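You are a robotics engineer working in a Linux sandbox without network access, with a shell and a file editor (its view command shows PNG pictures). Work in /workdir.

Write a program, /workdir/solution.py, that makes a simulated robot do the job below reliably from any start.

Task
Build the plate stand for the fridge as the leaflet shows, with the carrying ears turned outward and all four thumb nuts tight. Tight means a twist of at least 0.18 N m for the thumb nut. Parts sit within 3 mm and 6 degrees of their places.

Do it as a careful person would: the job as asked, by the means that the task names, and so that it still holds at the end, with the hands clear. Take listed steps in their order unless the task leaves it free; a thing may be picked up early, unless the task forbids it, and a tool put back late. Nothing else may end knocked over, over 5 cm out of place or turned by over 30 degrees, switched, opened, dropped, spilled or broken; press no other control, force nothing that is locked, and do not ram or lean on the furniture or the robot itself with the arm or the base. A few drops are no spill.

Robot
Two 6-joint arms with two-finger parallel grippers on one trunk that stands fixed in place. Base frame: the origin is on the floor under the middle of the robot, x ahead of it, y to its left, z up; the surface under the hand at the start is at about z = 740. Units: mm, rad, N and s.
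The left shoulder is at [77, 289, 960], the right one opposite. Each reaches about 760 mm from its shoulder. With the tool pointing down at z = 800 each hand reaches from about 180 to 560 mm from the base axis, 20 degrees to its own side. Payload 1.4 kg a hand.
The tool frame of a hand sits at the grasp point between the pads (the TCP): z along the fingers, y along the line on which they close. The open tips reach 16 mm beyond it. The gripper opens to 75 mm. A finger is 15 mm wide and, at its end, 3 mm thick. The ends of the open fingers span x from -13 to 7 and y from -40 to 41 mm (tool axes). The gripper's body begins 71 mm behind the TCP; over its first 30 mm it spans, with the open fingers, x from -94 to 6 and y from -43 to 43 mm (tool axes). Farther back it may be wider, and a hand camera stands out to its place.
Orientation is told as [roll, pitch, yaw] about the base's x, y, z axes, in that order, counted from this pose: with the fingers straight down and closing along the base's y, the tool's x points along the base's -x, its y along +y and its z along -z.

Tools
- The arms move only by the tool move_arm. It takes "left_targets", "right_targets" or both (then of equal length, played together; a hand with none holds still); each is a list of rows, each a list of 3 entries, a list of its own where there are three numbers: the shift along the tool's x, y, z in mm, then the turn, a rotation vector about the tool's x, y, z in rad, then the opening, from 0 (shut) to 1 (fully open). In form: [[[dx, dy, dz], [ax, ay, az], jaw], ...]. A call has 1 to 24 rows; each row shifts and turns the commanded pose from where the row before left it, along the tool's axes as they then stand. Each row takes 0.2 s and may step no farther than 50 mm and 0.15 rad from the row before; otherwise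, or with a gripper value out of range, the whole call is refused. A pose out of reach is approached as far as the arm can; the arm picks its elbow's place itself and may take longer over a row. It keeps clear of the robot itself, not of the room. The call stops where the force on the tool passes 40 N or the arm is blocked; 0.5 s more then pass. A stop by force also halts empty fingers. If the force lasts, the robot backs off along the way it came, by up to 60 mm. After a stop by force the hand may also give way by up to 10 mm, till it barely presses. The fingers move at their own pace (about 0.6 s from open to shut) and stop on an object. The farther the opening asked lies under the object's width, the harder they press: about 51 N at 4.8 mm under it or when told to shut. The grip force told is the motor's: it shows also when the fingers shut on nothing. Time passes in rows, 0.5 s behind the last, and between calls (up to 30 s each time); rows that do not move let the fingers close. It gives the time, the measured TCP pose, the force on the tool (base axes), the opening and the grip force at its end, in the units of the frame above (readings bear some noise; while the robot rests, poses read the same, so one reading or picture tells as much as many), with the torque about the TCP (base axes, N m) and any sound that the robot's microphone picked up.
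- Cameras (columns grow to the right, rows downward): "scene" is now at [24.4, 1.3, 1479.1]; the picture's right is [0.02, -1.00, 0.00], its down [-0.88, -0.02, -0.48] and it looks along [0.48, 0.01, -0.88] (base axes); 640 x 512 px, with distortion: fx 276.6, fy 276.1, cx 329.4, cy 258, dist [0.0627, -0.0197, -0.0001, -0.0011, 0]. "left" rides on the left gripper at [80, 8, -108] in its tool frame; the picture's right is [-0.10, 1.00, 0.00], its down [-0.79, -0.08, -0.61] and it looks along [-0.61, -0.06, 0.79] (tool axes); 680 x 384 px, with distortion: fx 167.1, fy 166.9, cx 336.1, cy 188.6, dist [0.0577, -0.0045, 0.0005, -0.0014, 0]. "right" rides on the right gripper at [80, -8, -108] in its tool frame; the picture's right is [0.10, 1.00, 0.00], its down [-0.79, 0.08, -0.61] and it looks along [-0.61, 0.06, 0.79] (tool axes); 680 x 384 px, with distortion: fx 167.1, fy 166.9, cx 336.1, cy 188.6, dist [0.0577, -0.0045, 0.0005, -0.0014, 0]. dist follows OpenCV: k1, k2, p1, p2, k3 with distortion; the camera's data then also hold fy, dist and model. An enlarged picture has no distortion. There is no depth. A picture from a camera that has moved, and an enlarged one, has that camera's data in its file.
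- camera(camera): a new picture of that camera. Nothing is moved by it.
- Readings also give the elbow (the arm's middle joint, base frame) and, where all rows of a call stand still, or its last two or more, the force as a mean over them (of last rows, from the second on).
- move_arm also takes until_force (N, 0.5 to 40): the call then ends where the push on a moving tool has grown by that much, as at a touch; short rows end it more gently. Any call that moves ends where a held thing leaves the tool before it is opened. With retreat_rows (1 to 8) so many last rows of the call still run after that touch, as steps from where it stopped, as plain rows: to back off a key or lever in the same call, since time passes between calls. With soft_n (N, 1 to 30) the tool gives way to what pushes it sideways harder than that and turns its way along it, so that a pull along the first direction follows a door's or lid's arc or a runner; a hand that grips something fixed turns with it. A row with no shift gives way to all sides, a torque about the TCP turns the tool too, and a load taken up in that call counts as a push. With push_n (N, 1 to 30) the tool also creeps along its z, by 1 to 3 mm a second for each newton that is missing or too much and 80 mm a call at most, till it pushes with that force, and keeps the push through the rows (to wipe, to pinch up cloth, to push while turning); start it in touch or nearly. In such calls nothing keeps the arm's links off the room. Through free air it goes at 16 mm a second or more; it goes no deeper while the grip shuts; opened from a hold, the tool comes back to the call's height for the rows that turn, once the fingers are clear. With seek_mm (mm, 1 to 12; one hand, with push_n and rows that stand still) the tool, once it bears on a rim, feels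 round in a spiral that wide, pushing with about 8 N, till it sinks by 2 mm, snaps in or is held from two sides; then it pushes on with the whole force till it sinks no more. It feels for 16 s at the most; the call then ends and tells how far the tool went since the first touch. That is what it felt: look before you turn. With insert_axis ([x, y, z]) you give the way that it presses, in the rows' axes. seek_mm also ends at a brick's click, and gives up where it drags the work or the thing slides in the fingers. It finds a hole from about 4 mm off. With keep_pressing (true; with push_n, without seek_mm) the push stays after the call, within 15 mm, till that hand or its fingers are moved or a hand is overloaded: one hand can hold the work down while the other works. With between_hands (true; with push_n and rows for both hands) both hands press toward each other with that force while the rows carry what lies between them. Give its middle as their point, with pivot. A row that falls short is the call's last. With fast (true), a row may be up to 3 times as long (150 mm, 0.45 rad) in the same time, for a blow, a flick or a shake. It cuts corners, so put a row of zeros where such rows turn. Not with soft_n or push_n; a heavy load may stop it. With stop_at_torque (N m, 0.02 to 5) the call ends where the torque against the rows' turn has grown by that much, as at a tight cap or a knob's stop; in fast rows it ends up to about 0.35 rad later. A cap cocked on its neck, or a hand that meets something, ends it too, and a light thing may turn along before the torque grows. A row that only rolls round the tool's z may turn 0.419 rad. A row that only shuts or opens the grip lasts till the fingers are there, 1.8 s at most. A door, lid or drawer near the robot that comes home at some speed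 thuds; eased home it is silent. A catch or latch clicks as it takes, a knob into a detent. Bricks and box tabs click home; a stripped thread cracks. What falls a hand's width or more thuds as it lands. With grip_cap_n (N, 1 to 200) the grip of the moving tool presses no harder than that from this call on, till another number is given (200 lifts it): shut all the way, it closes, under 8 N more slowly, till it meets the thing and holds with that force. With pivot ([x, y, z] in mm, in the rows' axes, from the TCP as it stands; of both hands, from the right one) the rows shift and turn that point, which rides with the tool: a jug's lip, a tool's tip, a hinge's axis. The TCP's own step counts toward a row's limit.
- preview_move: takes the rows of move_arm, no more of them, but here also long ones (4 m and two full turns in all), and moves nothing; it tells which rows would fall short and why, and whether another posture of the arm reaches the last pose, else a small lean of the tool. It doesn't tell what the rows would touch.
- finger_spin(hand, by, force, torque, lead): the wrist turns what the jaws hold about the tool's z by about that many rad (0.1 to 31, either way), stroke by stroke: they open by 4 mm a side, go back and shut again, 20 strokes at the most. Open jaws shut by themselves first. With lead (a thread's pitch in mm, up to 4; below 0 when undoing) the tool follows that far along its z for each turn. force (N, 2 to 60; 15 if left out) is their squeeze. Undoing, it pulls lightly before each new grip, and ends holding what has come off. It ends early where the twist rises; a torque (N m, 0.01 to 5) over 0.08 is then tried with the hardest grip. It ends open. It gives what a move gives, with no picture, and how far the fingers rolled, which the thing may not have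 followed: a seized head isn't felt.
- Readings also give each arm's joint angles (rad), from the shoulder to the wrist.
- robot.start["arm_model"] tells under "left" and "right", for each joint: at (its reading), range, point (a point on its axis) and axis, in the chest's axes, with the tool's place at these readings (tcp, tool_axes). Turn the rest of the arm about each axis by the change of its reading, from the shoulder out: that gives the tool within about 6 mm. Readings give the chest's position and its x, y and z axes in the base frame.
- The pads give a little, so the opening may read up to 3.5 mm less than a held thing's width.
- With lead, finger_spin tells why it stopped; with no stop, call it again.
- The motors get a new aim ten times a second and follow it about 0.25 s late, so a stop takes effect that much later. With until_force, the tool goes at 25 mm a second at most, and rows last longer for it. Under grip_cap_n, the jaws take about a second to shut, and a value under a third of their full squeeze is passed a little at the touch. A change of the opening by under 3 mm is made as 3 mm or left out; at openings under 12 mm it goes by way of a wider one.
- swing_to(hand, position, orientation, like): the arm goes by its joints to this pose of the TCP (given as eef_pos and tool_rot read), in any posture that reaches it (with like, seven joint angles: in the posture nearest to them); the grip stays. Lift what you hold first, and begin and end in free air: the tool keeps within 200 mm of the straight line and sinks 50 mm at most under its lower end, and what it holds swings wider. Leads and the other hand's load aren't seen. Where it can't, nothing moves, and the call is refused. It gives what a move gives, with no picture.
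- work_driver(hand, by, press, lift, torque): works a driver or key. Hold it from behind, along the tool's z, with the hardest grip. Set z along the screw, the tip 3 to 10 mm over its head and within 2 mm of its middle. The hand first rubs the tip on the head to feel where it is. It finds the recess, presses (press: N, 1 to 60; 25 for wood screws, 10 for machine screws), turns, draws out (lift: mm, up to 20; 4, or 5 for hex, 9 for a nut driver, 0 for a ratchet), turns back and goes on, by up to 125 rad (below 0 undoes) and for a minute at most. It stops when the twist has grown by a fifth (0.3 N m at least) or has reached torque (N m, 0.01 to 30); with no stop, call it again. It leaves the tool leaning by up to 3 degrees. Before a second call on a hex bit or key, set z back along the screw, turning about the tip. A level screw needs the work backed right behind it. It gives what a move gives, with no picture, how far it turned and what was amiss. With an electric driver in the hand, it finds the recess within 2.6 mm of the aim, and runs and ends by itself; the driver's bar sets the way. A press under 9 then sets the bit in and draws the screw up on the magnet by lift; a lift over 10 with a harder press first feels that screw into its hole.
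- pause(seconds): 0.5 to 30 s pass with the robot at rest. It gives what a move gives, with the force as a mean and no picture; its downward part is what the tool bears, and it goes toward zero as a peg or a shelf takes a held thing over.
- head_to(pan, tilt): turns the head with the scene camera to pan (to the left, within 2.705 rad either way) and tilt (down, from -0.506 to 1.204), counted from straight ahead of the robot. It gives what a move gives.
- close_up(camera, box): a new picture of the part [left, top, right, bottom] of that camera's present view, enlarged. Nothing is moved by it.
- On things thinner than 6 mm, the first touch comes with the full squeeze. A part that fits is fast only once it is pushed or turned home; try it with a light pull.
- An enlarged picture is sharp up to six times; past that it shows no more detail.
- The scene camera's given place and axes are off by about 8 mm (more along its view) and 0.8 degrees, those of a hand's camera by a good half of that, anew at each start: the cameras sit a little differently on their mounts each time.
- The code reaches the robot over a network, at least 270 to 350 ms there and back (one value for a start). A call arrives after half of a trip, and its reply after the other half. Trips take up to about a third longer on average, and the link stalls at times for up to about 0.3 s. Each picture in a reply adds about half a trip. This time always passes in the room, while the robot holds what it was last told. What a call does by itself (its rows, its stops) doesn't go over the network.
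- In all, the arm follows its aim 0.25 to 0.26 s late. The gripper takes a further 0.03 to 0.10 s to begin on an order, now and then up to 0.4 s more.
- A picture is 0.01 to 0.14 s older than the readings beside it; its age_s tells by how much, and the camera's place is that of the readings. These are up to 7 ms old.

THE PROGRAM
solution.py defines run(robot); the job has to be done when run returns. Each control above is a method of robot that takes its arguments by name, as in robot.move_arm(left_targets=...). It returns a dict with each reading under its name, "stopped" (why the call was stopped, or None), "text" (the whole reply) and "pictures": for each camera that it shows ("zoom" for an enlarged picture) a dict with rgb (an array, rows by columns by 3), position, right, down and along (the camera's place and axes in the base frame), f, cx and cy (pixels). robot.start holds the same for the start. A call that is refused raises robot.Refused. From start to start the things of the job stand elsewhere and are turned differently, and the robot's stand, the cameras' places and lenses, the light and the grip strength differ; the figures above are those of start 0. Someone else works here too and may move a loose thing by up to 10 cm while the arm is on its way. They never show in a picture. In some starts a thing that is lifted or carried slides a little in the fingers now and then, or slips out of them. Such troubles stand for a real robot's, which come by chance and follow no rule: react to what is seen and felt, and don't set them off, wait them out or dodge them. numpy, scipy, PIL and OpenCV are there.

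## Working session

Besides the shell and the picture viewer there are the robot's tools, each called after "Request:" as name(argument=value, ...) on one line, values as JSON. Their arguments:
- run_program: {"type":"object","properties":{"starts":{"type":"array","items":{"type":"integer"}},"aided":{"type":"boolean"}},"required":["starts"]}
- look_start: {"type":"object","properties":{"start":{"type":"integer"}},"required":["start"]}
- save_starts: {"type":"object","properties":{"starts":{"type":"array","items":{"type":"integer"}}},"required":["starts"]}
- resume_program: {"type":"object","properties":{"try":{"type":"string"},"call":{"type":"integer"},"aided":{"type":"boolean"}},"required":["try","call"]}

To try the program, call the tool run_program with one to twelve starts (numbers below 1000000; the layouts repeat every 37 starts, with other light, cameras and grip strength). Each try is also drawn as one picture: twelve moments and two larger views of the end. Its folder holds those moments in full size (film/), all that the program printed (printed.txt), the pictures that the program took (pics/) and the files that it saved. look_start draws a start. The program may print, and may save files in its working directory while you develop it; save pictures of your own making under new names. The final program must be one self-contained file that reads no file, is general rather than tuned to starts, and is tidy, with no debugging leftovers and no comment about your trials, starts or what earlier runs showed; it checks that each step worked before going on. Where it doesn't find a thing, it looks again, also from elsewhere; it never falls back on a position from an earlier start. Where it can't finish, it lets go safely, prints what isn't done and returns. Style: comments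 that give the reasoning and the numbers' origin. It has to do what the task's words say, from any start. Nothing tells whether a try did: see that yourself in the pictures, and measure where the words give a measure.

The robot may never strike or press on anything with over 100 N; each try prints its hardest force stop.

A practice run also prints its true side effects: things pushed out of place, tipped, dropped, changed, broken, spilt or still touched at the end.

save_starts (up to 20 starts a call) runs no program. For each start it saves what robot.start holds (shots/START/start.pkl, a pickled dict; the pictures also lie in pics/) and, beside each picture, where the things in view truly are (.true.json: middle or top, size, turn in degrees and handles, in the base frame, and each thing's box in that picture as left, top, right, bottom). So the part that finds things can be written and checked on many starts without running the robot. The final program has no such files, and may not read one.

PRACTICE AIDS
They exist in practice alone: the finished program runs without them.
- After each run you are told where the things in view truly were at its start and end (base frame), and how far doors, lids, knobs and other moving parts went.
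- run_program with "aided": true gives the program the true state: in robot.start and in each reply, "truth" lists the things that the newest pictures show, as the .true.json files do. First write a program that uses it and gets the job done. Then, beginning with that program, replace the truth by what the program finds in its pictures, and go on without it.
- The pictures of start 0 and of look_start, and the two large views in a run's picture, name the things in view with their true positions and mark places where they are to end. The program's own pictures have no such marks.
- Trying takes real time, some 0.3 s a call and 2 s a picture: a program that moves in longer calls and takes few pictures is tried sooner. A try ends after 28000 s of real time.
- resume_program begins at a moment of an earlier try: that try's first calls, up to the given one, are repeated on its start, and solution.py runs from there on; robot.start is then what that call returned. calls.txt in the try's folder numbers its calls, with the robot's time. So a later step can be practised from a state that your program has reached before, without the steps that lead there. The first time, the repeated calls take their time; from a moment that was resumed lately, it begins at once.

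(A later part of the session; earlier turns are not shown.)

View /workdir/runs/035_start125/film.png

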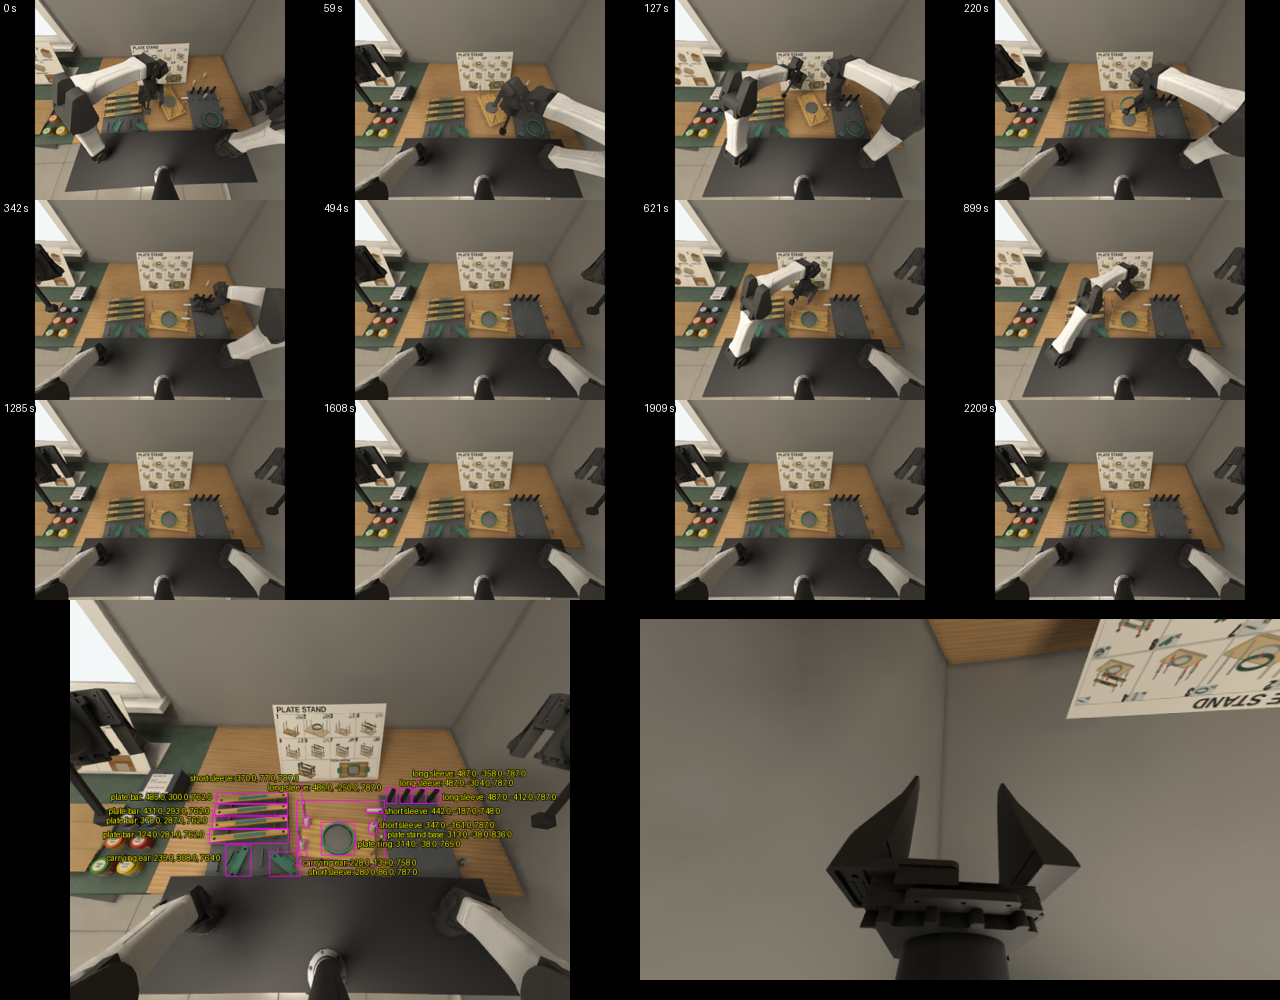

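View /workdir/o.png

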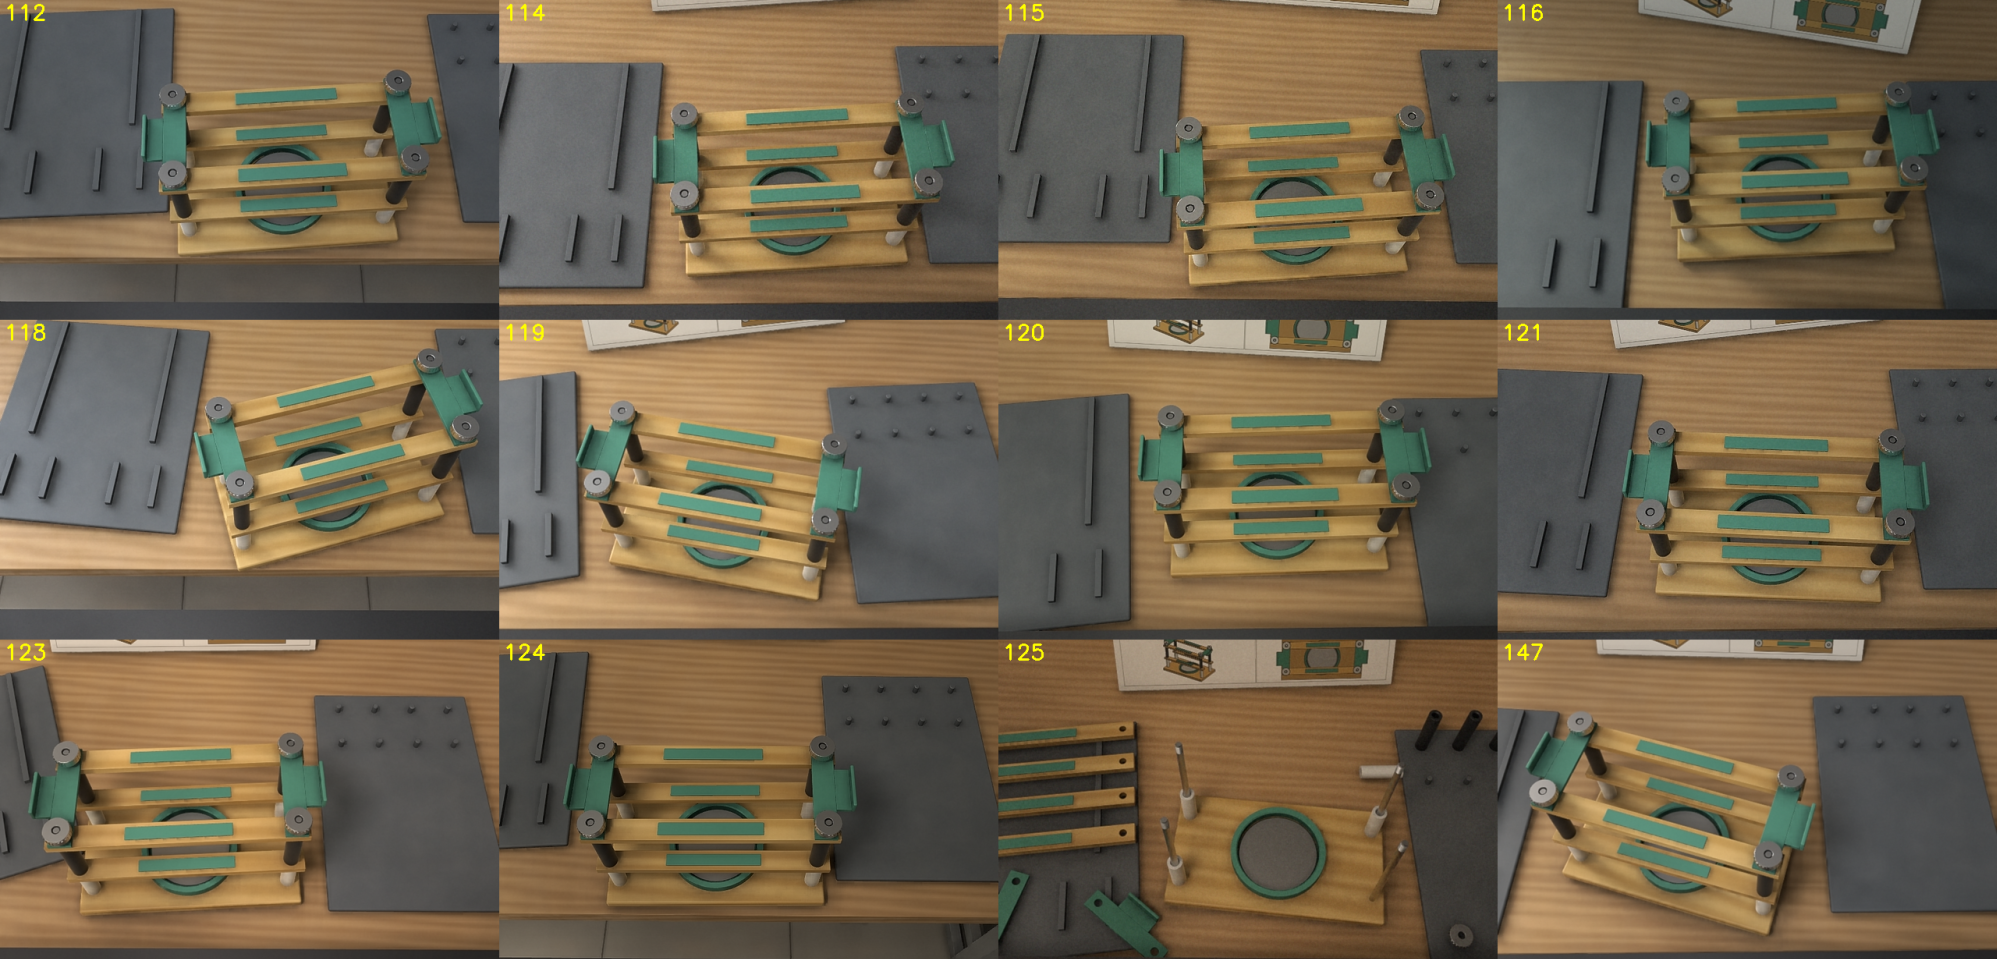

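```bash
cd /workdir && cut -c1-150 runs/035_start125/calls.txt | awk 'NR>150 && NR<330' | awk '{printf "%s | ", substr($0,1,60)} NR%3==0 {print ""}'; cat dev.py | head -80
```

```text
151 437.8 s move_arm | 152 439.8 s move_arm | 153 441.1 s move_arm | 
154 443.1 s move_arm | 155 443.3 s close_up | 156 450.7 s move_arm | 
157 456.2 s move_arm | 158 456.5 s close_up | 159 457.4 s close_up | 
160 459.3 s move_arm | 161 459.7 s close_up | 162 464.6 s move_arm | 
163 466.4 s move_arm | 164 466.7 s close_up | 165 467.7 s close_up | 
166 472.5 s move_arm | 167 473.8 s move_arm | 168 476.4 s move_arm | 
169 476.7 s close_up | 170 477.4 s close_up | 171 493.7 s move_arm | 
172 499.4 s move_arm | 173 500.7 s move_arm | 174 500.9 s close_up | 
175 504.5 s move_arm | 176 504.8 s close_up | 177 507.6 s move_arm | 
178 509.5 s move_arm | 179 510.7 s move_arm | 180 512.8 s move_arm | 
181 513.0 s close_up | 182 520.6 s move_arm | 183 525.2 s move_arm | 
184 525.5 s close_up | 185 526.4 s close_up | 186 531.5 s move_arm | 
187 531.9 s close_up | 188 536.9 s move_arm | 189 538.9 s move_arm | 
190 539.3 s close_up | 191 540.3 s close_up | 192 542.4 s move_arm | 
193 542.8 s close_up | 194 544.9 s move_arm | 195 545.3 s close_up | 
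196 550.4 s move_arm | 197 552.2 s move_arm | 198 552.5 s close_up | 
199 553.4 s close_up | 200 558.6 s move_arm | 201 559.8 s move_arm | 
202 562.5 s move_arm | 203 562.8 s close_up | 204 565.6 s close_up | 
205 571.6 s move_arm | 206 572.0 s close_up | 207 572.5 s close_up | 
208 572.9 s close_up | 209 586.8 s move_arm | 210 587.1 s close_up | 
211 591.7 s move_arm | 212 592.0 s close_up | 213 598.7 s move_arm | 
214 600.7 s move_arm | 215 601.0 s close_up | 216 607.1 s move_arm | 
217 613.0 s move_arm | 218 614.5 s move_arm | 219 614.8 s close_up | 
220 621.4 s move_arm | 221 623.6 s move_arm | 222 624.0 s close_up | 
223 649.7 s move_arm | 224 650.0 s close_up | 225 650.4 s close_up | 
226 650.9 s close_up | 227 664.7 s move_arm | 228 665.0 s close_up | 
229 670.3 s move_arm | 230 670.6 s close_up | 231 671.1 s close_up | 
232 671.6 s close_up | 233 687.2 s move_arm | 234 687.5 s close_up | 
235 692.4 s move_arm | 236 692.8 s close_up | 237 699.3 s move_arm | 
238 701.4 s move_arm | 239 701.7 s close_up | 240 707.7 s move_arm | 
241 713.5 s move_arm | 242 714.9 s move_arm | 243 715.2 s close_up | 
244 722.2 s move_arm | 245 724.4 s move_arm | 246 724.7 s close_up | 
247 753.8 s move_arm | 248 754.1 s close_up | 249 754.6 s close_up | 
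250 755.0 s close_up | 251 770.1 s move_arm | 252 770.4 s close_up | 
253 775.1 s move_arm | 254 775.4 s close_up | 255 782.2 s move_arm | 
256 784.2 s move_arm | 257 784.5 s close_up | 258 790.6 s move_arm | 
259 796.3 s move_arm | 260 797.7 s move_arm | 261 798.0 s close_up | 
262 804.5 s move_arm | 263 806.8 s move_arm | 264 807.1 s close_up | 
265 834.4 s move_arm | 266 834.6 s close_up | 267 835.1 s close_up | 
268 835.6 s close_up | 269 850.8 s move_arm | 270 851.1 s close_up | 
271 856.1 s move_arm | 272 856.4 s close_up | 273 856.8 s close_up | 
274 857.3 s close_up | 275 873.1 s move_arm | 276 873.4 s close_up | 
277 878.2 s move_arm | 278 878.5 s close_up | 279 885.3 s move_arm | 
280 887.4 s move_arm | 281 887.7 s close_up | 282 893.7 s move_arm | 
283 899.4 s move_arm | 284 900.8 s move_arm | 285 901.1 s close_up | 
286 907.7 s move_arm | 287 910.0 s move_arm | 288 910.2 s close_up | 
289 935.7 s move_arm | 290 936.0 s close_up | 291 936.5 s close_up | 
292 937.0 s close_up | 293 949.9 s move_arm | 294 950.2 s close_up | 
295 954.9 s move_arm | 296 955.3 s close_up | 297 955.7 s close_up | 
298 956.2 s close_up | 299 968.5 s move_arm | 300 968.8 s close_up | 
301 973.8 s move_arm | 302 974.1 s close_up | 303 974.6 s close_up | 
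304 975.0 s close_up | 305 988.3 s move_arm | 306 988.6 s close_up | 
307 993.1 s move_arm | 308 993.5 s close_up | 309 999.9 s move_arm | 
310 1001.9 s move_arm | 311 1002.2 s close_up | 312 1008.2 s move_arm | 
313 1014.1 s move_arm | 314 1015.6 s move_arm | 315 1015.9 s close_up | 
316 1022.6 s move_arm | 317 1024.8 s move_arm | 318 1025.2 s close_up | 
319 1049.3 s move_arm | 320 1049.7 s close_up | 321 1050.1 s close_up | 
322 1050.5 s close_up | 323 1063.3 s move_arm | 324 1063.6 s close_up | 
325 1068.4 s move_arm | 326 1068.8 s close_up | 327 1075.3 s move_arm | 
328 1077.3 s move_arm | 329 1077.6 s close_up | import glob,time,pickle,sys,re
for _f in sorted(glob.glob('/workdir/p/[1-9]*.py')): exec(compile(open(_f).read(),_f,'exec'))
from data import *
np.set_printoptions(precision=2,suppress=True,linewidth=170)
def draw(v,things,im=None,col=(0,255,0),others=(),k=1):
    if im is None: im=cv2.resize(v.rgb,None,fx=k,fy=k,interpolation=cv2.INTER_CUBIC)[...,::-1].copy()
    for u in v.outline(things,others,gap=3)[1]: cv2.circle(im,tuple(np.round((u+.5)*k-.5).astype(int)),0 if k==1 else 1,col,-1)
    return im
def grid(ims,cols,f,scale=1):
    h=max(i.shape[0] for i in ims);w=max(i.shape[1] for i in ims); M=np.zeros((h*((len(ims)+cols-1)//cols),w*cols,3),np.uint8)
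    for n,i in enumerate(ims): M[n//cols*h:n//cols*h+i.shape[0],n%cols*w:n%cols*w+i.shape[1]]=i
    cv2.imwrite(f,M if scale==1 else cv2.resize(M,None,fx=scale,fy=scale,interpolation=cv2.INTER_AREA))
def frames(run,pat):
    """(call, picture file, line) for logged lines"""
    calls=[l.split() for l in open(f'runs/{run}/calls.txt')]; shots=[int(c[0]) for c in calls if c[-1]=='close_up']
    files=dict(zip(shots,sorted(glob.glob(f'runs/{run}/pics/*zoom.png'))))
    for l in open(f'runs/{run}/log.txt'):
        m=re.match(r'\[(\d+) t\d+\]\s*'+pat,l)
        if m: yield int(m[1]),files[int(m[1])],l
KINDS={k.name:k for k in [STAND,*KIT]}
class U(pickle.Unpickler):
    def persistent_load(s,i): return None if i=='robot' else globals()[i[6:]] if i.startswith('class ') else KINDS[i]
    def find_class(s,m,n): return globals()[n] if 'run_path' in m else super().find_class(m,n)
def loadjob(f): return U(open(f,'rb')).load()
def dumped(run,*names):
    files=sorted(glob.glob(f'runs/{run}/pics/*zoom.png')); f=open(f'runs/{run}/frames.pkl','rb')
    while True:
        try: d=pickle.load(f)
        except EOFError: return
        if d['name'] in names: d['file']=files[d['pic']-1]; d['things']=[(KINDS[k],X) for k,X in d['things']]; yield d
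import json
def loadpic(f):
    d=json.load(open(f[:-4]+'.json')); d['rgb']=cv2.imread(f)[...,::-1].copy(); return d
def viewof(d,white=np.zeros(3),screens=()): return View(loadpic(d['file']),d['camera'],white,screens)
import os
def st(run,call):
    fs=sorted(int(f[:-4]) for f in os.listdir(f'/workdir/runs/{run}/st')); c=max([f for f in fs if f<=call] or fs[:1]); return loadjob(f'/workdir/runs/{run}/st/{c}.pkl')
def chartpic(job,extra=()):
    c=job.chart; im=np.dstack([c.table*90+c.mats*80+c.clutter*80]*3).astype(np.uint8); k=3
    im=cv2.resize(im,None,fx=k,fy=k,interpolation=cv2.INTER_NEAREST)
    for (b,X),col in [(t,(0,255,0)) for t in job.stand_things()+job.loose()]+[(t,(0,0,255)) for t in extra]:
        for p in balls(b,X): cv2.circle(im,(int((p[1]+802.5)/5*k),int((p[0]-147.5)/5*k)),max(1,int(p[3]/5*k)),col,1)
    return im[::-1,::-1][:,150:-120].copy()
```

```bash
cd /workdir && sed -n 1,400p p/70_planning.py
```

```text
# ---------------------------------------------------------------------------------- planning

MARGIN = 16.0  # kept from everything on long moves: the arm trails by up to 1 cm, and things are known to 5 mm
SLACK = 0.03  # kept from the joints' ends, so that the commands can lead (rad)
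BACK = 65.0  # a hand looks at a part from this far before it takes it
LIFT = 25.0  # a part goes straight up this far, off its peg or rails, before it is carried
OWN_GAP = 5.0  # kept from the mounting plate on top of all else, as the robot changes any row that would touch it
SHOVE_GAP = 4.0  # the jaws' opening when they push a part along
HAND_BOX = np.array([(-94, -70, -150), (104, 70, TIP)])
HAND_BALLS = np.array([(-5, 0, -5, 25), (-25, 0, -45, 42), (-44, 0, -90, 62), (35, 0, -118, 25), (88, 0, -118, 32)])
ELBOW_BALLS = np.array([(0, 0, 0, 70), (0, 0, 60, 60)])  # the joint, and the forearm's rear end; generous, as walls aren't seen


def apart(A, B):
    """How far the hand's ends are moved from one tool pose to another."""
    return norm(put(A, HAND_BOX) - put(B, HAND_BOX), axis=-1).max(-1)


def hand_points(opening, dense=False):
    """The hand's corners in the tool's frame, the fingers' first; if dense, points between them too."""
    groups = [put(Y, s.corners) for s in FINGER for Y in (shift(y=opening / 2), MIRROR @ shift(y=opening / 2))]
    groups += [s.corners for s in PALM]
    if dense:
        groups = [(a + b) / 2 for g in groups for a, b in itertools.combinations_with_replacement(g, 2)]
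    return np.vstack(groups)


def box_gap(box, points):
    return np.maximum(box.lo - points, points - box.hi).max(-1)


def hand_gap(points, opening):
    """How far points in the tool's frame are from the hand, at least."""
    beside = np.column_stack([points[:, 0], abs(points[:, 1]) - opening / 2, points[:, 2]])
    return np.min([(p @ s.planes[:, :3].T + s.planes[:, 3]).max(1)
                   for p, solids in ((beside, FINGER), (points, PALM)) for s in solids], axis=0)


def arm_balls(frames):
    """Balls (n, 8, 4) that cover forearm and wrist, sized from pictures of the arm."""
    elbow, pitch, wrist, tool = (frame[..., :3, 3] for frame in frames)
    centres = [elbow + s * (pitch - elbow) for s in (0, 0.25, 0.5, 0.75, 1)]
    centres += [(pitch + wrist) / 2, wrist, put(frames[2], [(-10, 0, 60)])[..., 0, :]]
    radii = np.broadcast_to([45, 45, 45, 45, 45, 45, 55, 42], tool.shape[:-1] + (8,))
    return np.concatenate([np.stack(centres, -2), radii[..., None]], -1)


def own_gap(frames):
    """With the wrist bent and rolled far, the camera comes to the hand's own forearm."""
    camera = put(frames[3], PALM[3].corners.mean(0, keepdims=True))
    return norm(camera - arm_balls(frames)[:, 3:5, :3], axis=2).min(1) - 72


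def plate_gap(arm, q, opening):
    """How far the hand keeps from the mounting plate by the joints' readings, which the robot itself goes by."""
    T = forward(arm.sign, q - arm.offsets)
    gap, near = np.full(len(T), 99.0), (T[:, 0, 3] < 350) & (T[:, 2, 3] < 1000)
    corners = put(T[near], hand_points(opening))
    edges = T[near, None, :3, 3] * (0, 1, 0) + [(PLATE.hi[0], y, z)
                                                for y in range(-144, 145, 12) for z in (PLATE.lo[2], PLATE.hi[2])]
    edges = put(inv(T[near]), edges.clip(PLATE.lo, PLATE.hi))
    gap[near] = np.minimum(box_gap(PLATE, corners).min(1),
                           hand_gap(edges.reshape(-1, 3), opening).reshape(edges.shape[:2]).min(1))
    return gap - OWN_GAP


def behind_plate(arm, T, point):
    """For tool poses T: whether the mounting plate hides a point on the table from the hand's camera, or nearly."""
    eye = (T @ arm.rig.cal.mounts[arm.side])[..., :3, 3]
    share = ((eye[..., 2:] - PLATE.hi[2]) / np.maximum(eye[..., 2:] - point[2], 1)).clip(0)
    return box_gap(PLATE, eye + share * (point - eye)) < 10


def put_balls(T, rows):
    return np.concatenate([put(T, rows[:, :3]), np.broadcast_to(rows[:, 3:], (*T.shape[:-2], len(rows), 1))], -1)


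def arms_gap(arms, postures):
    """How far the two arms keep from each other, in postures whose arrays broadcast."""
    a, b = (np.concatenate([arm_balls(frames), put_balls(frames[3], HAND_BALLS)], -2)
            for frames in (arm.frames(q) for arm, q in zip(arms, postures)))
    a, b = a[..., :, None, :], b[..., None, :, :]
    return (norm(a[..., :3] - b[..., :3], axis=-1) - a[..., 3] - b[..., 3]).min((-1, -2))


def row_of_balls(a, b, radius=4):
    return np.insert(np.linspace(a, b, int(norm(np.subtract(a, b)) / 12)), 3, radius, axis=1)


JOINT_WEIGHTS = np.array([1, 1, 1, 0.6, 0.5, 0.3])


def leg(a, b):
    """Postures from a (left out) to b, 25 mrad apart at most."""
    return np.linspace(a, b, 2 + int(abs(b - a).max() / 0.025))[1:]


def by_stops(stops, free):
    """The shortest free way from the first posture to the second through any of the others."""
    cost = norm((stops[:, None] - stops) * JOINT_WEIGHTS, axis=2) + 0.25
    checked = set()
    for _ in range(100):
        distance, before = dijkstra(cost, indices=1, return_predecessors=True)
        if np.isinf(distance[0]):
            break
        way = [0]
        while way[-1] != 1:
            way.append(before[way[-1]])
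        # The legs at the ends are the likeliest to be blocked.
        for i, j in sorted(set(zip(way, way[1:])) - checked, key=min):
            if not free(leg(stops[i], stops[j])).all():
                cost[i, j] = cost[j, i] = np.inf
                break
            checked.add((i, j))
        else:
            return stops[way]
    return None


def by_trees(stops, free):
    """A free way from the first posture to the second, by random trees that grow from both till they meet."""
    def grow(tree, target):
        branch = min(tree, key=lambda way: norm((way[-1] - target) * JOINT_WEIGHTS))
        steps = leg(branch[-1], target)
        count = np.r_[free(steps), False].argmin()
        if count:
            tree.append([*branch, steps[count - 1]])
        return count, count == len(steps)

    random, trees = np.random.default_rng(0), [[[end]] for end in stops[:2]]
    for _ in range(1000):
        tree, other = sorted(trees, key=lambda t: len(t) * random.random())
        near = tree[random.integers(len(tree))][-1] if random.random() < 0.8 else random.choice(stops)
        if grow(tree, near + random.normal(size=6) * random.choice((0.04, 0.1, 0.25)) / JOINT_WEIGHTS)[0] \
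                and grow(other, tree[-1][-1])[1]:
            rough = trees[0][-1] + trees[1][-1][-2::-1]
            way, k = rough[:1], 0
            while k < len(rough) - 1:
                k = next((j for j in range(len(rough) - 1, k + 1, -1) if free(leg(rough[k], rough[j])).all()), k + 1)
                way.append(rough[k])
            return np.array(way)
    return None


class Room:
    """All that an arm has to keep clear of: the furniture, some things, and perhaps the other arm."""

    def __init__(self, chart, things, other=None, posture=None, failed=()):
        self.chart, self.things, self.failed = chart, things, failed
        small = [np.zeros((3, 4))] + [balls(*thing) for thing in things]  # the tree below needs three balls at least
        if chart.leaflet is not None:
            small += [row_of_balls((x, y, TABLE), (x + LEAN * CARD, y, TABLE + CARD)) for x, y in chart.leaflet]
        # The head's mast and the shoulders, with room for the distance that the robot keeps from itself.
        self.large = np.array([(0, 0, z, 70) for z in range(850, 1400, 70)]
                              + [(60, y, z, r) for y in (300, -300) for z, r in ((880, 50), (950, 70))])
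        if other is not None:
            frames = other.frames(other.q if posture is None else posture)
            small.append(np.insert(put(frames[3], hand_points(other.opening, True)), 3, 4 if posture is None else 0, axis=1))
            self.large = np.vstack([self.large, arm_balls(frames)])
        self.small = np.vstack(small)
        self.tree = cKDTree(self.small[:, :3])

    def reluctance(self, T):
        """A cost for tool poses that are like ones in which a step has failed."""
        return sum(4 * ramp(apart(T, pose), 60, 10) for pose in self.failed)

    def side_gap(self, points):
        """Right at the table's sides, which are known to a cell, there may be a wall or someone else's things."""
        return np.minimum(points[..., 1] - self.chart.sides[0], self.chart.sides[1] - points[..., 1]) - 5

    def furniture_gap(self, points):
        """How far points are from the large balls, the leaflet and what stands beside the table."""
        x, y, z = np.moveaxis(points, -1, 0)
        gap = self.side_gap(points)
        if self.chart.leaflet is not None:
            (x0, y0), (x1, y1) = self.chart.leaflet
            before = x0 + (x1 - x0) * (y - y0) / (y1 - y0) + LEAN * (z - TABLE) - x
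            gap = np.minimum(gap, np.max([before, y0 - y, y - y1, z - TABLE - CARD], axis=0))
        return np.minimum(gap, (norm(points[..., None, :] - self.large[:, :3], axis=-1) - self.large[:, 3]).min(-1))

    def ball_gap(self, rows, floor=True):
        """How far balls (n, k, 4) keep from everything, for each n."""
        centres, radii = rows[..., :3], rows[..., 3]
        distance, nearest = self.tree.query(centres, k=3)
        gap = np.min([(distance - self.small[nearest, 3]).min(-1), self.furniture_gap(centres),
                      box_gap(PLATE, centres) - OWN_GAP], axis=0)
        if floor:
            gap = np.minimum(gap, centres[..., 2] - self.chart.height(centres))
        return (gap - radii).min(-1)

    def clearance(self, arm, q, opening, load=None, dig=0.0):
        """How far the arm in postures q (n, 6) keeps from everything, up to 30 mm; -99 out of reach.

        The fingertips may come `dig` mm nearer to the floor than that.
        """
        out = np.full(len(q), -99.0)
        valid = arm.slack(q) > SLACK
        if not valid.any():
            return out
        frames = arm.frames(q[valid])
        T, body, corners = frames[3], arm_balls(frames), hand_points(opening)
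        points = put(T, corners)
        floor = points[..., 2] - self.chart.height(points) + dig * (corners[:, 2] > -11)
        gap = np.minimum(np.minimum(floor, self.furniture_gap(points)).min(1), self.ball_gap(body[:, 2:])).clip(None, 30)
        gap = np.minimum(gap, (self.side_gap(put(frames[0], ELBOW_BALLS[:, :3])) - ELBOW_BALLS[:, 3]).min(1))
        gap = np.where(own_gap(frames) < 0, -99, np.minimum(gap, plate_gap(arm, q[valid], opening)))
        near = self.small[cKDTree(T[:, :3, 3]).query(self.small[:, :3])[0] < 210]
        local = put(inv(T), near[:, :3])
        n, m = np.nonzero(((local > HAND_BOX[0] - 35) & (local < HAND_BOX[1] + 35)).all(2) & (gap > -5)[:, None])
        np.minimum.at(gap, n, hand_gap(local[n, m], opening) - near[m, 3])
        if load is not None:
            gap = np.minimum(gap, self.ball_gap(put_balls(T, load)))
        out[valid] = gap
        return out

    def route(self, arm, goal):
        """Postures that lead to the goal posture by a free way; None if there is none."""
        opening, load = max(arm.opening, arm.jaw), arm.load
        ends = np.array([arm.q, goal])
        poses, gaps = arm.frames(ends)[3], self.clearance(arm, ends, opening, load)
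        stops = [np.r_[end[0], 0, 1.2, 0.5, np.pi / 2, roll] for end in ends for roll in (0, *ends[:, 5])]
        for T in poses:
            outward = np.r_[unit(T[:2, 3] - (60, 300 * arm.sign)), 0]
            for up, inward, pitch in itertools.product((30, 65, 105, 150, 200, 260), (0, 60, 140, -60), (0, 0.5)):
                via = twist(np.r_[0, 0, 0, pitch * np.cross(outward, UP)]) @ T
                via[:3, 3] = T[:3, 3] + up * UP - inward * outward
                stops.append(arm.solve(via))
            stops += [arm.solve(T @ shift(z=-back)) for back in (30, 70)]

        for search_way, margin, widening in ((by_stops, MARGIN, 0.2), (by_stops, MARGIN, 0.06),
                                             (by_trees, MARGIN, 0.1), (by_trees, 0.6 * MARGIN, 0.03)):
            def free(q):
                # Next to its ends a way may be as tight as they are.
                gone = apart(arm.frames(np.nan_to_num(q))[3][:, None], poses)
                needed = np.minimum(margin, (gaps.clip(-20) - 2.5 + widening * gone).min(1))
                return self.clearance(arm, q, opening, load) >= needed

            way = search_way(np.vstack([ends, np.array(stops)[free(np.array(stops))]]), free)
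            if way is not None:
                return way[1:]
        return None

    def access(self, arm, T, width, spare=7.0):
        """What it costs to bring the hand, open by `spare` mm a side, to each of the tool poses T,
        and the poses from which to do it: straight back along the fingers, or straight up."""
        cost, before = np.full(len(T), np.inf), T.copy()
        q, opening = arm.solve(T), width + 2 * spare
        gap = self.clearance(arm, q, opening, dig=9)
        index = np.flatnonzero(gap > 0)
        gap = np.minimum(gap[index], self.clearance(arm, q[index], width + spare / 2, dig=9) + 2)
        for extra, direction in ((0, -T[index, :3, 2]), (0.3, UP)):
            way = np.repeat(T[None, index], 4, 0)
            way[..., :3, 3] += np.array([0.15, 0.35, 0.65, 1])[:, None, None] * BACK * direction
            postures = arm.solve(way)
            gaps = self.clearance(arm, postures.reshape(-1, 6), opening, dig=9).reshape(4, -1)
            least = np.minimum(gap, np.minimum(gaps[:3].min(0), gaps[3] - 5))
            reach = np.minimum(arm.slack(postures[3]), arm.slack(q[index]))
            total = np.where(least > 0, extra + (np.maximum(8 - least, 0) / 3) ** 2 + 1.5 * ramp(reach, 0.25, 0) ** 2, np.inf)
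            better = total < cost[index]
            cost[index[better]], before[index[better]] = total[better], way[3, better]
        return cost, before


class Choice:
    """For one arm and each grip of a kind: the least cost, and the tool's poses that go with it."""

    def __init__(self, cost, **poses):
        """The arguments have a first axis of alternatives; the best of them is kept."""
        best, grips = cost.argmin(0), np.arange(cost.shape[1])
        self.cost = cost[best, grips]
        self.poses = {name: value[best, grips] for name, value in poses.items()}

    def __getitem__(self, g):
        return {name: value[g] for name, value in self.poses.items()}


def takes(room, arm, part, grips, letting_go=False, tried=()):
    """How an arm can take a resting part by each of the grips, or let go of one that it has put there.

    The more tool poses have been `tried` for a look, the more one like the last is preferred.
    """
    X = np.repeat((part.X @ part.kind.same)[:, None], len(grips), 1)
    # Only on the table is there room for a part to right itself.
    settles = tilt_of(part.X) < 0.1 and part.centre[2] < TABLE + 50
    T = X @ np.array([(grip.release @ grip.held if settles else grip.held) if letting_go else grip.pose for grip in grips])
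    cost, before = np.full(T.shape[:2], np.inf), T.copy()
    lifted = arm.slack(arm.solve(shift(z=LIFT) @ T)) > SLACK
    for span in {grip.span for grip in grips}:
        which = lifted & (T[..., 2, 2] < 0.1) & [grip.span == span for grip in grips]
        cost[which], before[which] = room.access(arm, T[which], span)
    # Rails and pegs on the mats show as clutter; a fingertip shouldn't land on any.
    for g, grip in enumerate(grips):
        tips = put(T[:, g], [(x, y * (grip.span / 2 + d), TIP) for x in (-6, 6) for y in (1, -1) for d in (2, 9)])
        cost[:, g] += 3 * (room.chart.read(room.chart.clutter, tips) & (tips[..., 2] < TABLE + 2 * MAT)).mean(1)
        # One that lands on the table or a mat too soon keeps the other from getting down beside the part.
        cost[:, g] += ((room.chart.height(tips) - tips[..., 2]).max(1).clip(1) - 1) ** 2 / 6 + grip.cost * (not letting_go)
    cost += 3 * behind_plate(arm, before, part.centre) + room.reluctance(T)
    if tried:
        cost += 1.5 * len(tried) ** 2 * ramp(apart(T, tried[-1]), 10, 40)
    return Choice(cost, part=X, tool=T, before=before)


def board_shown(room, arm, T, stand):
    """The share of the board's rim that a hand's camera has in view when the tool is at T."""
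    rim = put(stand, [(x, y, BOARD_TOP) for x in np.linspace(-135, 135, 10) for y in (-75, 75)])
    camera = T @ arm.rig.cal.mounts[arm.side]
    local = put(inv(camera), rim)
    return np.mean((abs(local[:, :2]) < local[:, 2:]).all(1) & ~hidden(camera[:3, 3], rim, room.things, -0.5))


def fits(room, arm, kind, stand, place, grips):
    """How an arm can bring a part to its place in the stand. `room` has the stand in it.

    Besides the poses it tells how high over its place the part is clear of all, and from what
    height it has to slide down the rod by itself because the hand can go no lower.
    """
    upright = kind.same[kind.same[:, 2, 2] > 0]
    X = np.repeat((stand @ place @ upright)[:, None], len(grips), 1)
    T = X @ np.array([grip.held for grip in grips])
    cost, before, (clear, drop) = np.full(T.shape[:2], np.inf), T.copy(), np.zeros((2, *T.shape[:2]))
    top = ROD_TOP - place[2, 3]
    lifts = np.r_[np.arange(0, top, 12), top + 10, top + MARGIN + 6]
    for g, grip in enumerate(grips):
        twin = next(k for k, other in enumerate(grips) if other.final == grip.final and (other.held == grip.held).all())
        if twin < g:
            for table in (cost, T, before, clear, drop):
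                table[:, g] = table[:, twin]
        if twin < g or not grip.final:
            continue
        q = arm.solve(np.array([shift(z=lift) for lift in lifts])[:, None] @ T[:, g])
        reach = arm.slack(q)
        turns = np.flatnonzero(reach[len(lifts) // 2 if kind is RING else -2] > SLACK)
        if kind is NUT:  # the wrist has to roll a quarter turn on from there
            rolled = [arm.slack(arm.solve(T[turns, g] @ turn(2, roll))) for roll in (0.5, 1.0, 1.6)]
            turns = turns[np.min(rolled, axis=0) > SLACK]
        if not len(turns):
            continue
        gaps = room.clearance(arm, q[:, turns].reshape(-1, 6), grip.width + 8).reshape(len(lifts), -1)
        for k, s in enumerate(turns):
            free = np.flatnonzero(gaps[:, k] > -99)
            high = free[-1] if len(free) else 0
            blocked = np.flatnonzero(gaps[:high + 1, k] < (0.5 if kind in (RING, NUT, EAR) else 3))
            low = blocked[-1] + 1 if len(blocked) else 0
            # Only a sleeve may slide, once it is well on its rod, and less far than would make it thud.
            if low == 0 or (kind in (SHORT, LONG) and low <= high and lifts[low] <= min(top - 25, 75)):
                clear[s, g], drop[s, g] = lifts[high], lifts[low]
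                cost[s, g] = (lifts[low] / 40) ** 2 + 2 * ramp(reach[low:high + 1, s].min(), 0.25, 0) ** 2 \
                    + (max(8 - gaps[low + 1:high + 1, k].min(initial=8), 0) / 3) ** 2
        if kind is not NUT:  # which the hand leaves the way it came
            possible = np.flatnonzero(np.isfinite(cost[:, g]))
            T[possible, g, 2, 3] += drop[possible, g]
            leave, before[possible, g] = room.access(arm, T[possible, g], grip.width, spare=4)
            cost[possible, g] += 0.3 * leave
        if kind is EAR:  # from some sides, the bars hide all of the board
            for s in np.flatnonzero(np.isfinite(cost[:, g])):
                cost[s, g] += 3 * ramp(board_shown(room, arm, shift(z=top) @ T[s, g], stand), 0.35, 0.05)
    return Choice(cost + room.reluctance(X @ np.array([grip.held for grip in grips])),
                  part=X, tool=T, before=before, clear=clear, drop=drop)


def rolling(arm, X, start, end, step, sink=0.0):
    """Postures that turn a hand clockwise about a nut at X, from one angle to another, as it sinks by so many mm."""
    shares = eased(abs(end - start) / step)
    path = arm.solve(np.array([shift(z=-s * sink) @ X @ turn(2, -start - s * (end - start)) @ NUT.grips[0].held for s in shares]))
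    if np.isnan(path).any():
        raise Trouble(f"the {arm.side} hand can't turn the nut")
    return path


def stroke(arm, X):
    """The clockwise angles between which a hand can turn about a nut at X, 3 rad at most and as far from its limits as can be."""
    angles = np.arange(-3.2, 3.21, 0.1)
    q = arm.solve(X @ turn(2, -angles) @ NUT.grips[0].held)
    here = abs(angles).argmin()
    room = np.where(own_gap(arm.frames(np.nan_to_num(q))) > 0, arm.slack(q), -1)
    ends = [(i, j) for i in range(here + 1) for j in range(here + 1, min(i + 31, len(angles)))]
    i, j = max(ends, key=lambda e: (e[1] - e[0]) * ramp(room[e[0]:e[1] + 1].min(), 0, 0.12) + room[e[0]:e[1] + 1].min())
    return angles[i], angles[j]


def on_level_ground(chart, points):
    """For rows of points: 0 if all lie on the bare table, MAT if all on a clear piece of mat, else NaN."""
    table = morph(chart.table & (1 - chart.mats), cv2.MORPH_ERODE, 5, 5)
    mat = morph(chart.mats & (1 - chart.clutter), cv2.MORPH_ERODE, 7, 7)
    return np.where(chart.read(table, points).all(-1), 0, np.where(chart.read(mat, points).all(-1), MAT, np.nan))


def spots(room, kind, count):
    """Roomy, level places where a part can be put down the right way up, well spread over the table."""
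    yaws = around(1) if kind.round else around(12)[:12 // len(kind.same)]
    X = np.array([shift(x, y, TABLE) @ turn(2, yaw) for x in range(220, 560, 20) for y in range(-480, 500, 20) for yaw in yaws])
    core = balls(kind.body, np.eye(4))
    X[:, 2, 3] += on_level_ground(room.chart, put(X, np.vstack([core[:, :3], kind.corners[::3]])))
    X = X[np.isfinite(X[:, 2, 3])]
    gap = room.ball_gap(put_balls(X, core), floor=False)
    X, gap = X[gap > 20], gap[gap > 20]
    # Near the middle both arms reach it.
    appeal, out = np.minimum(gap, 70) - 0.15 * norm(X[:, :2, 3] - (380, 0), axis=1), []
    while len(out) < count and (appeal > -np.inf).any():
        out.append(Part(kind, X[appeal.argmax()]))
```

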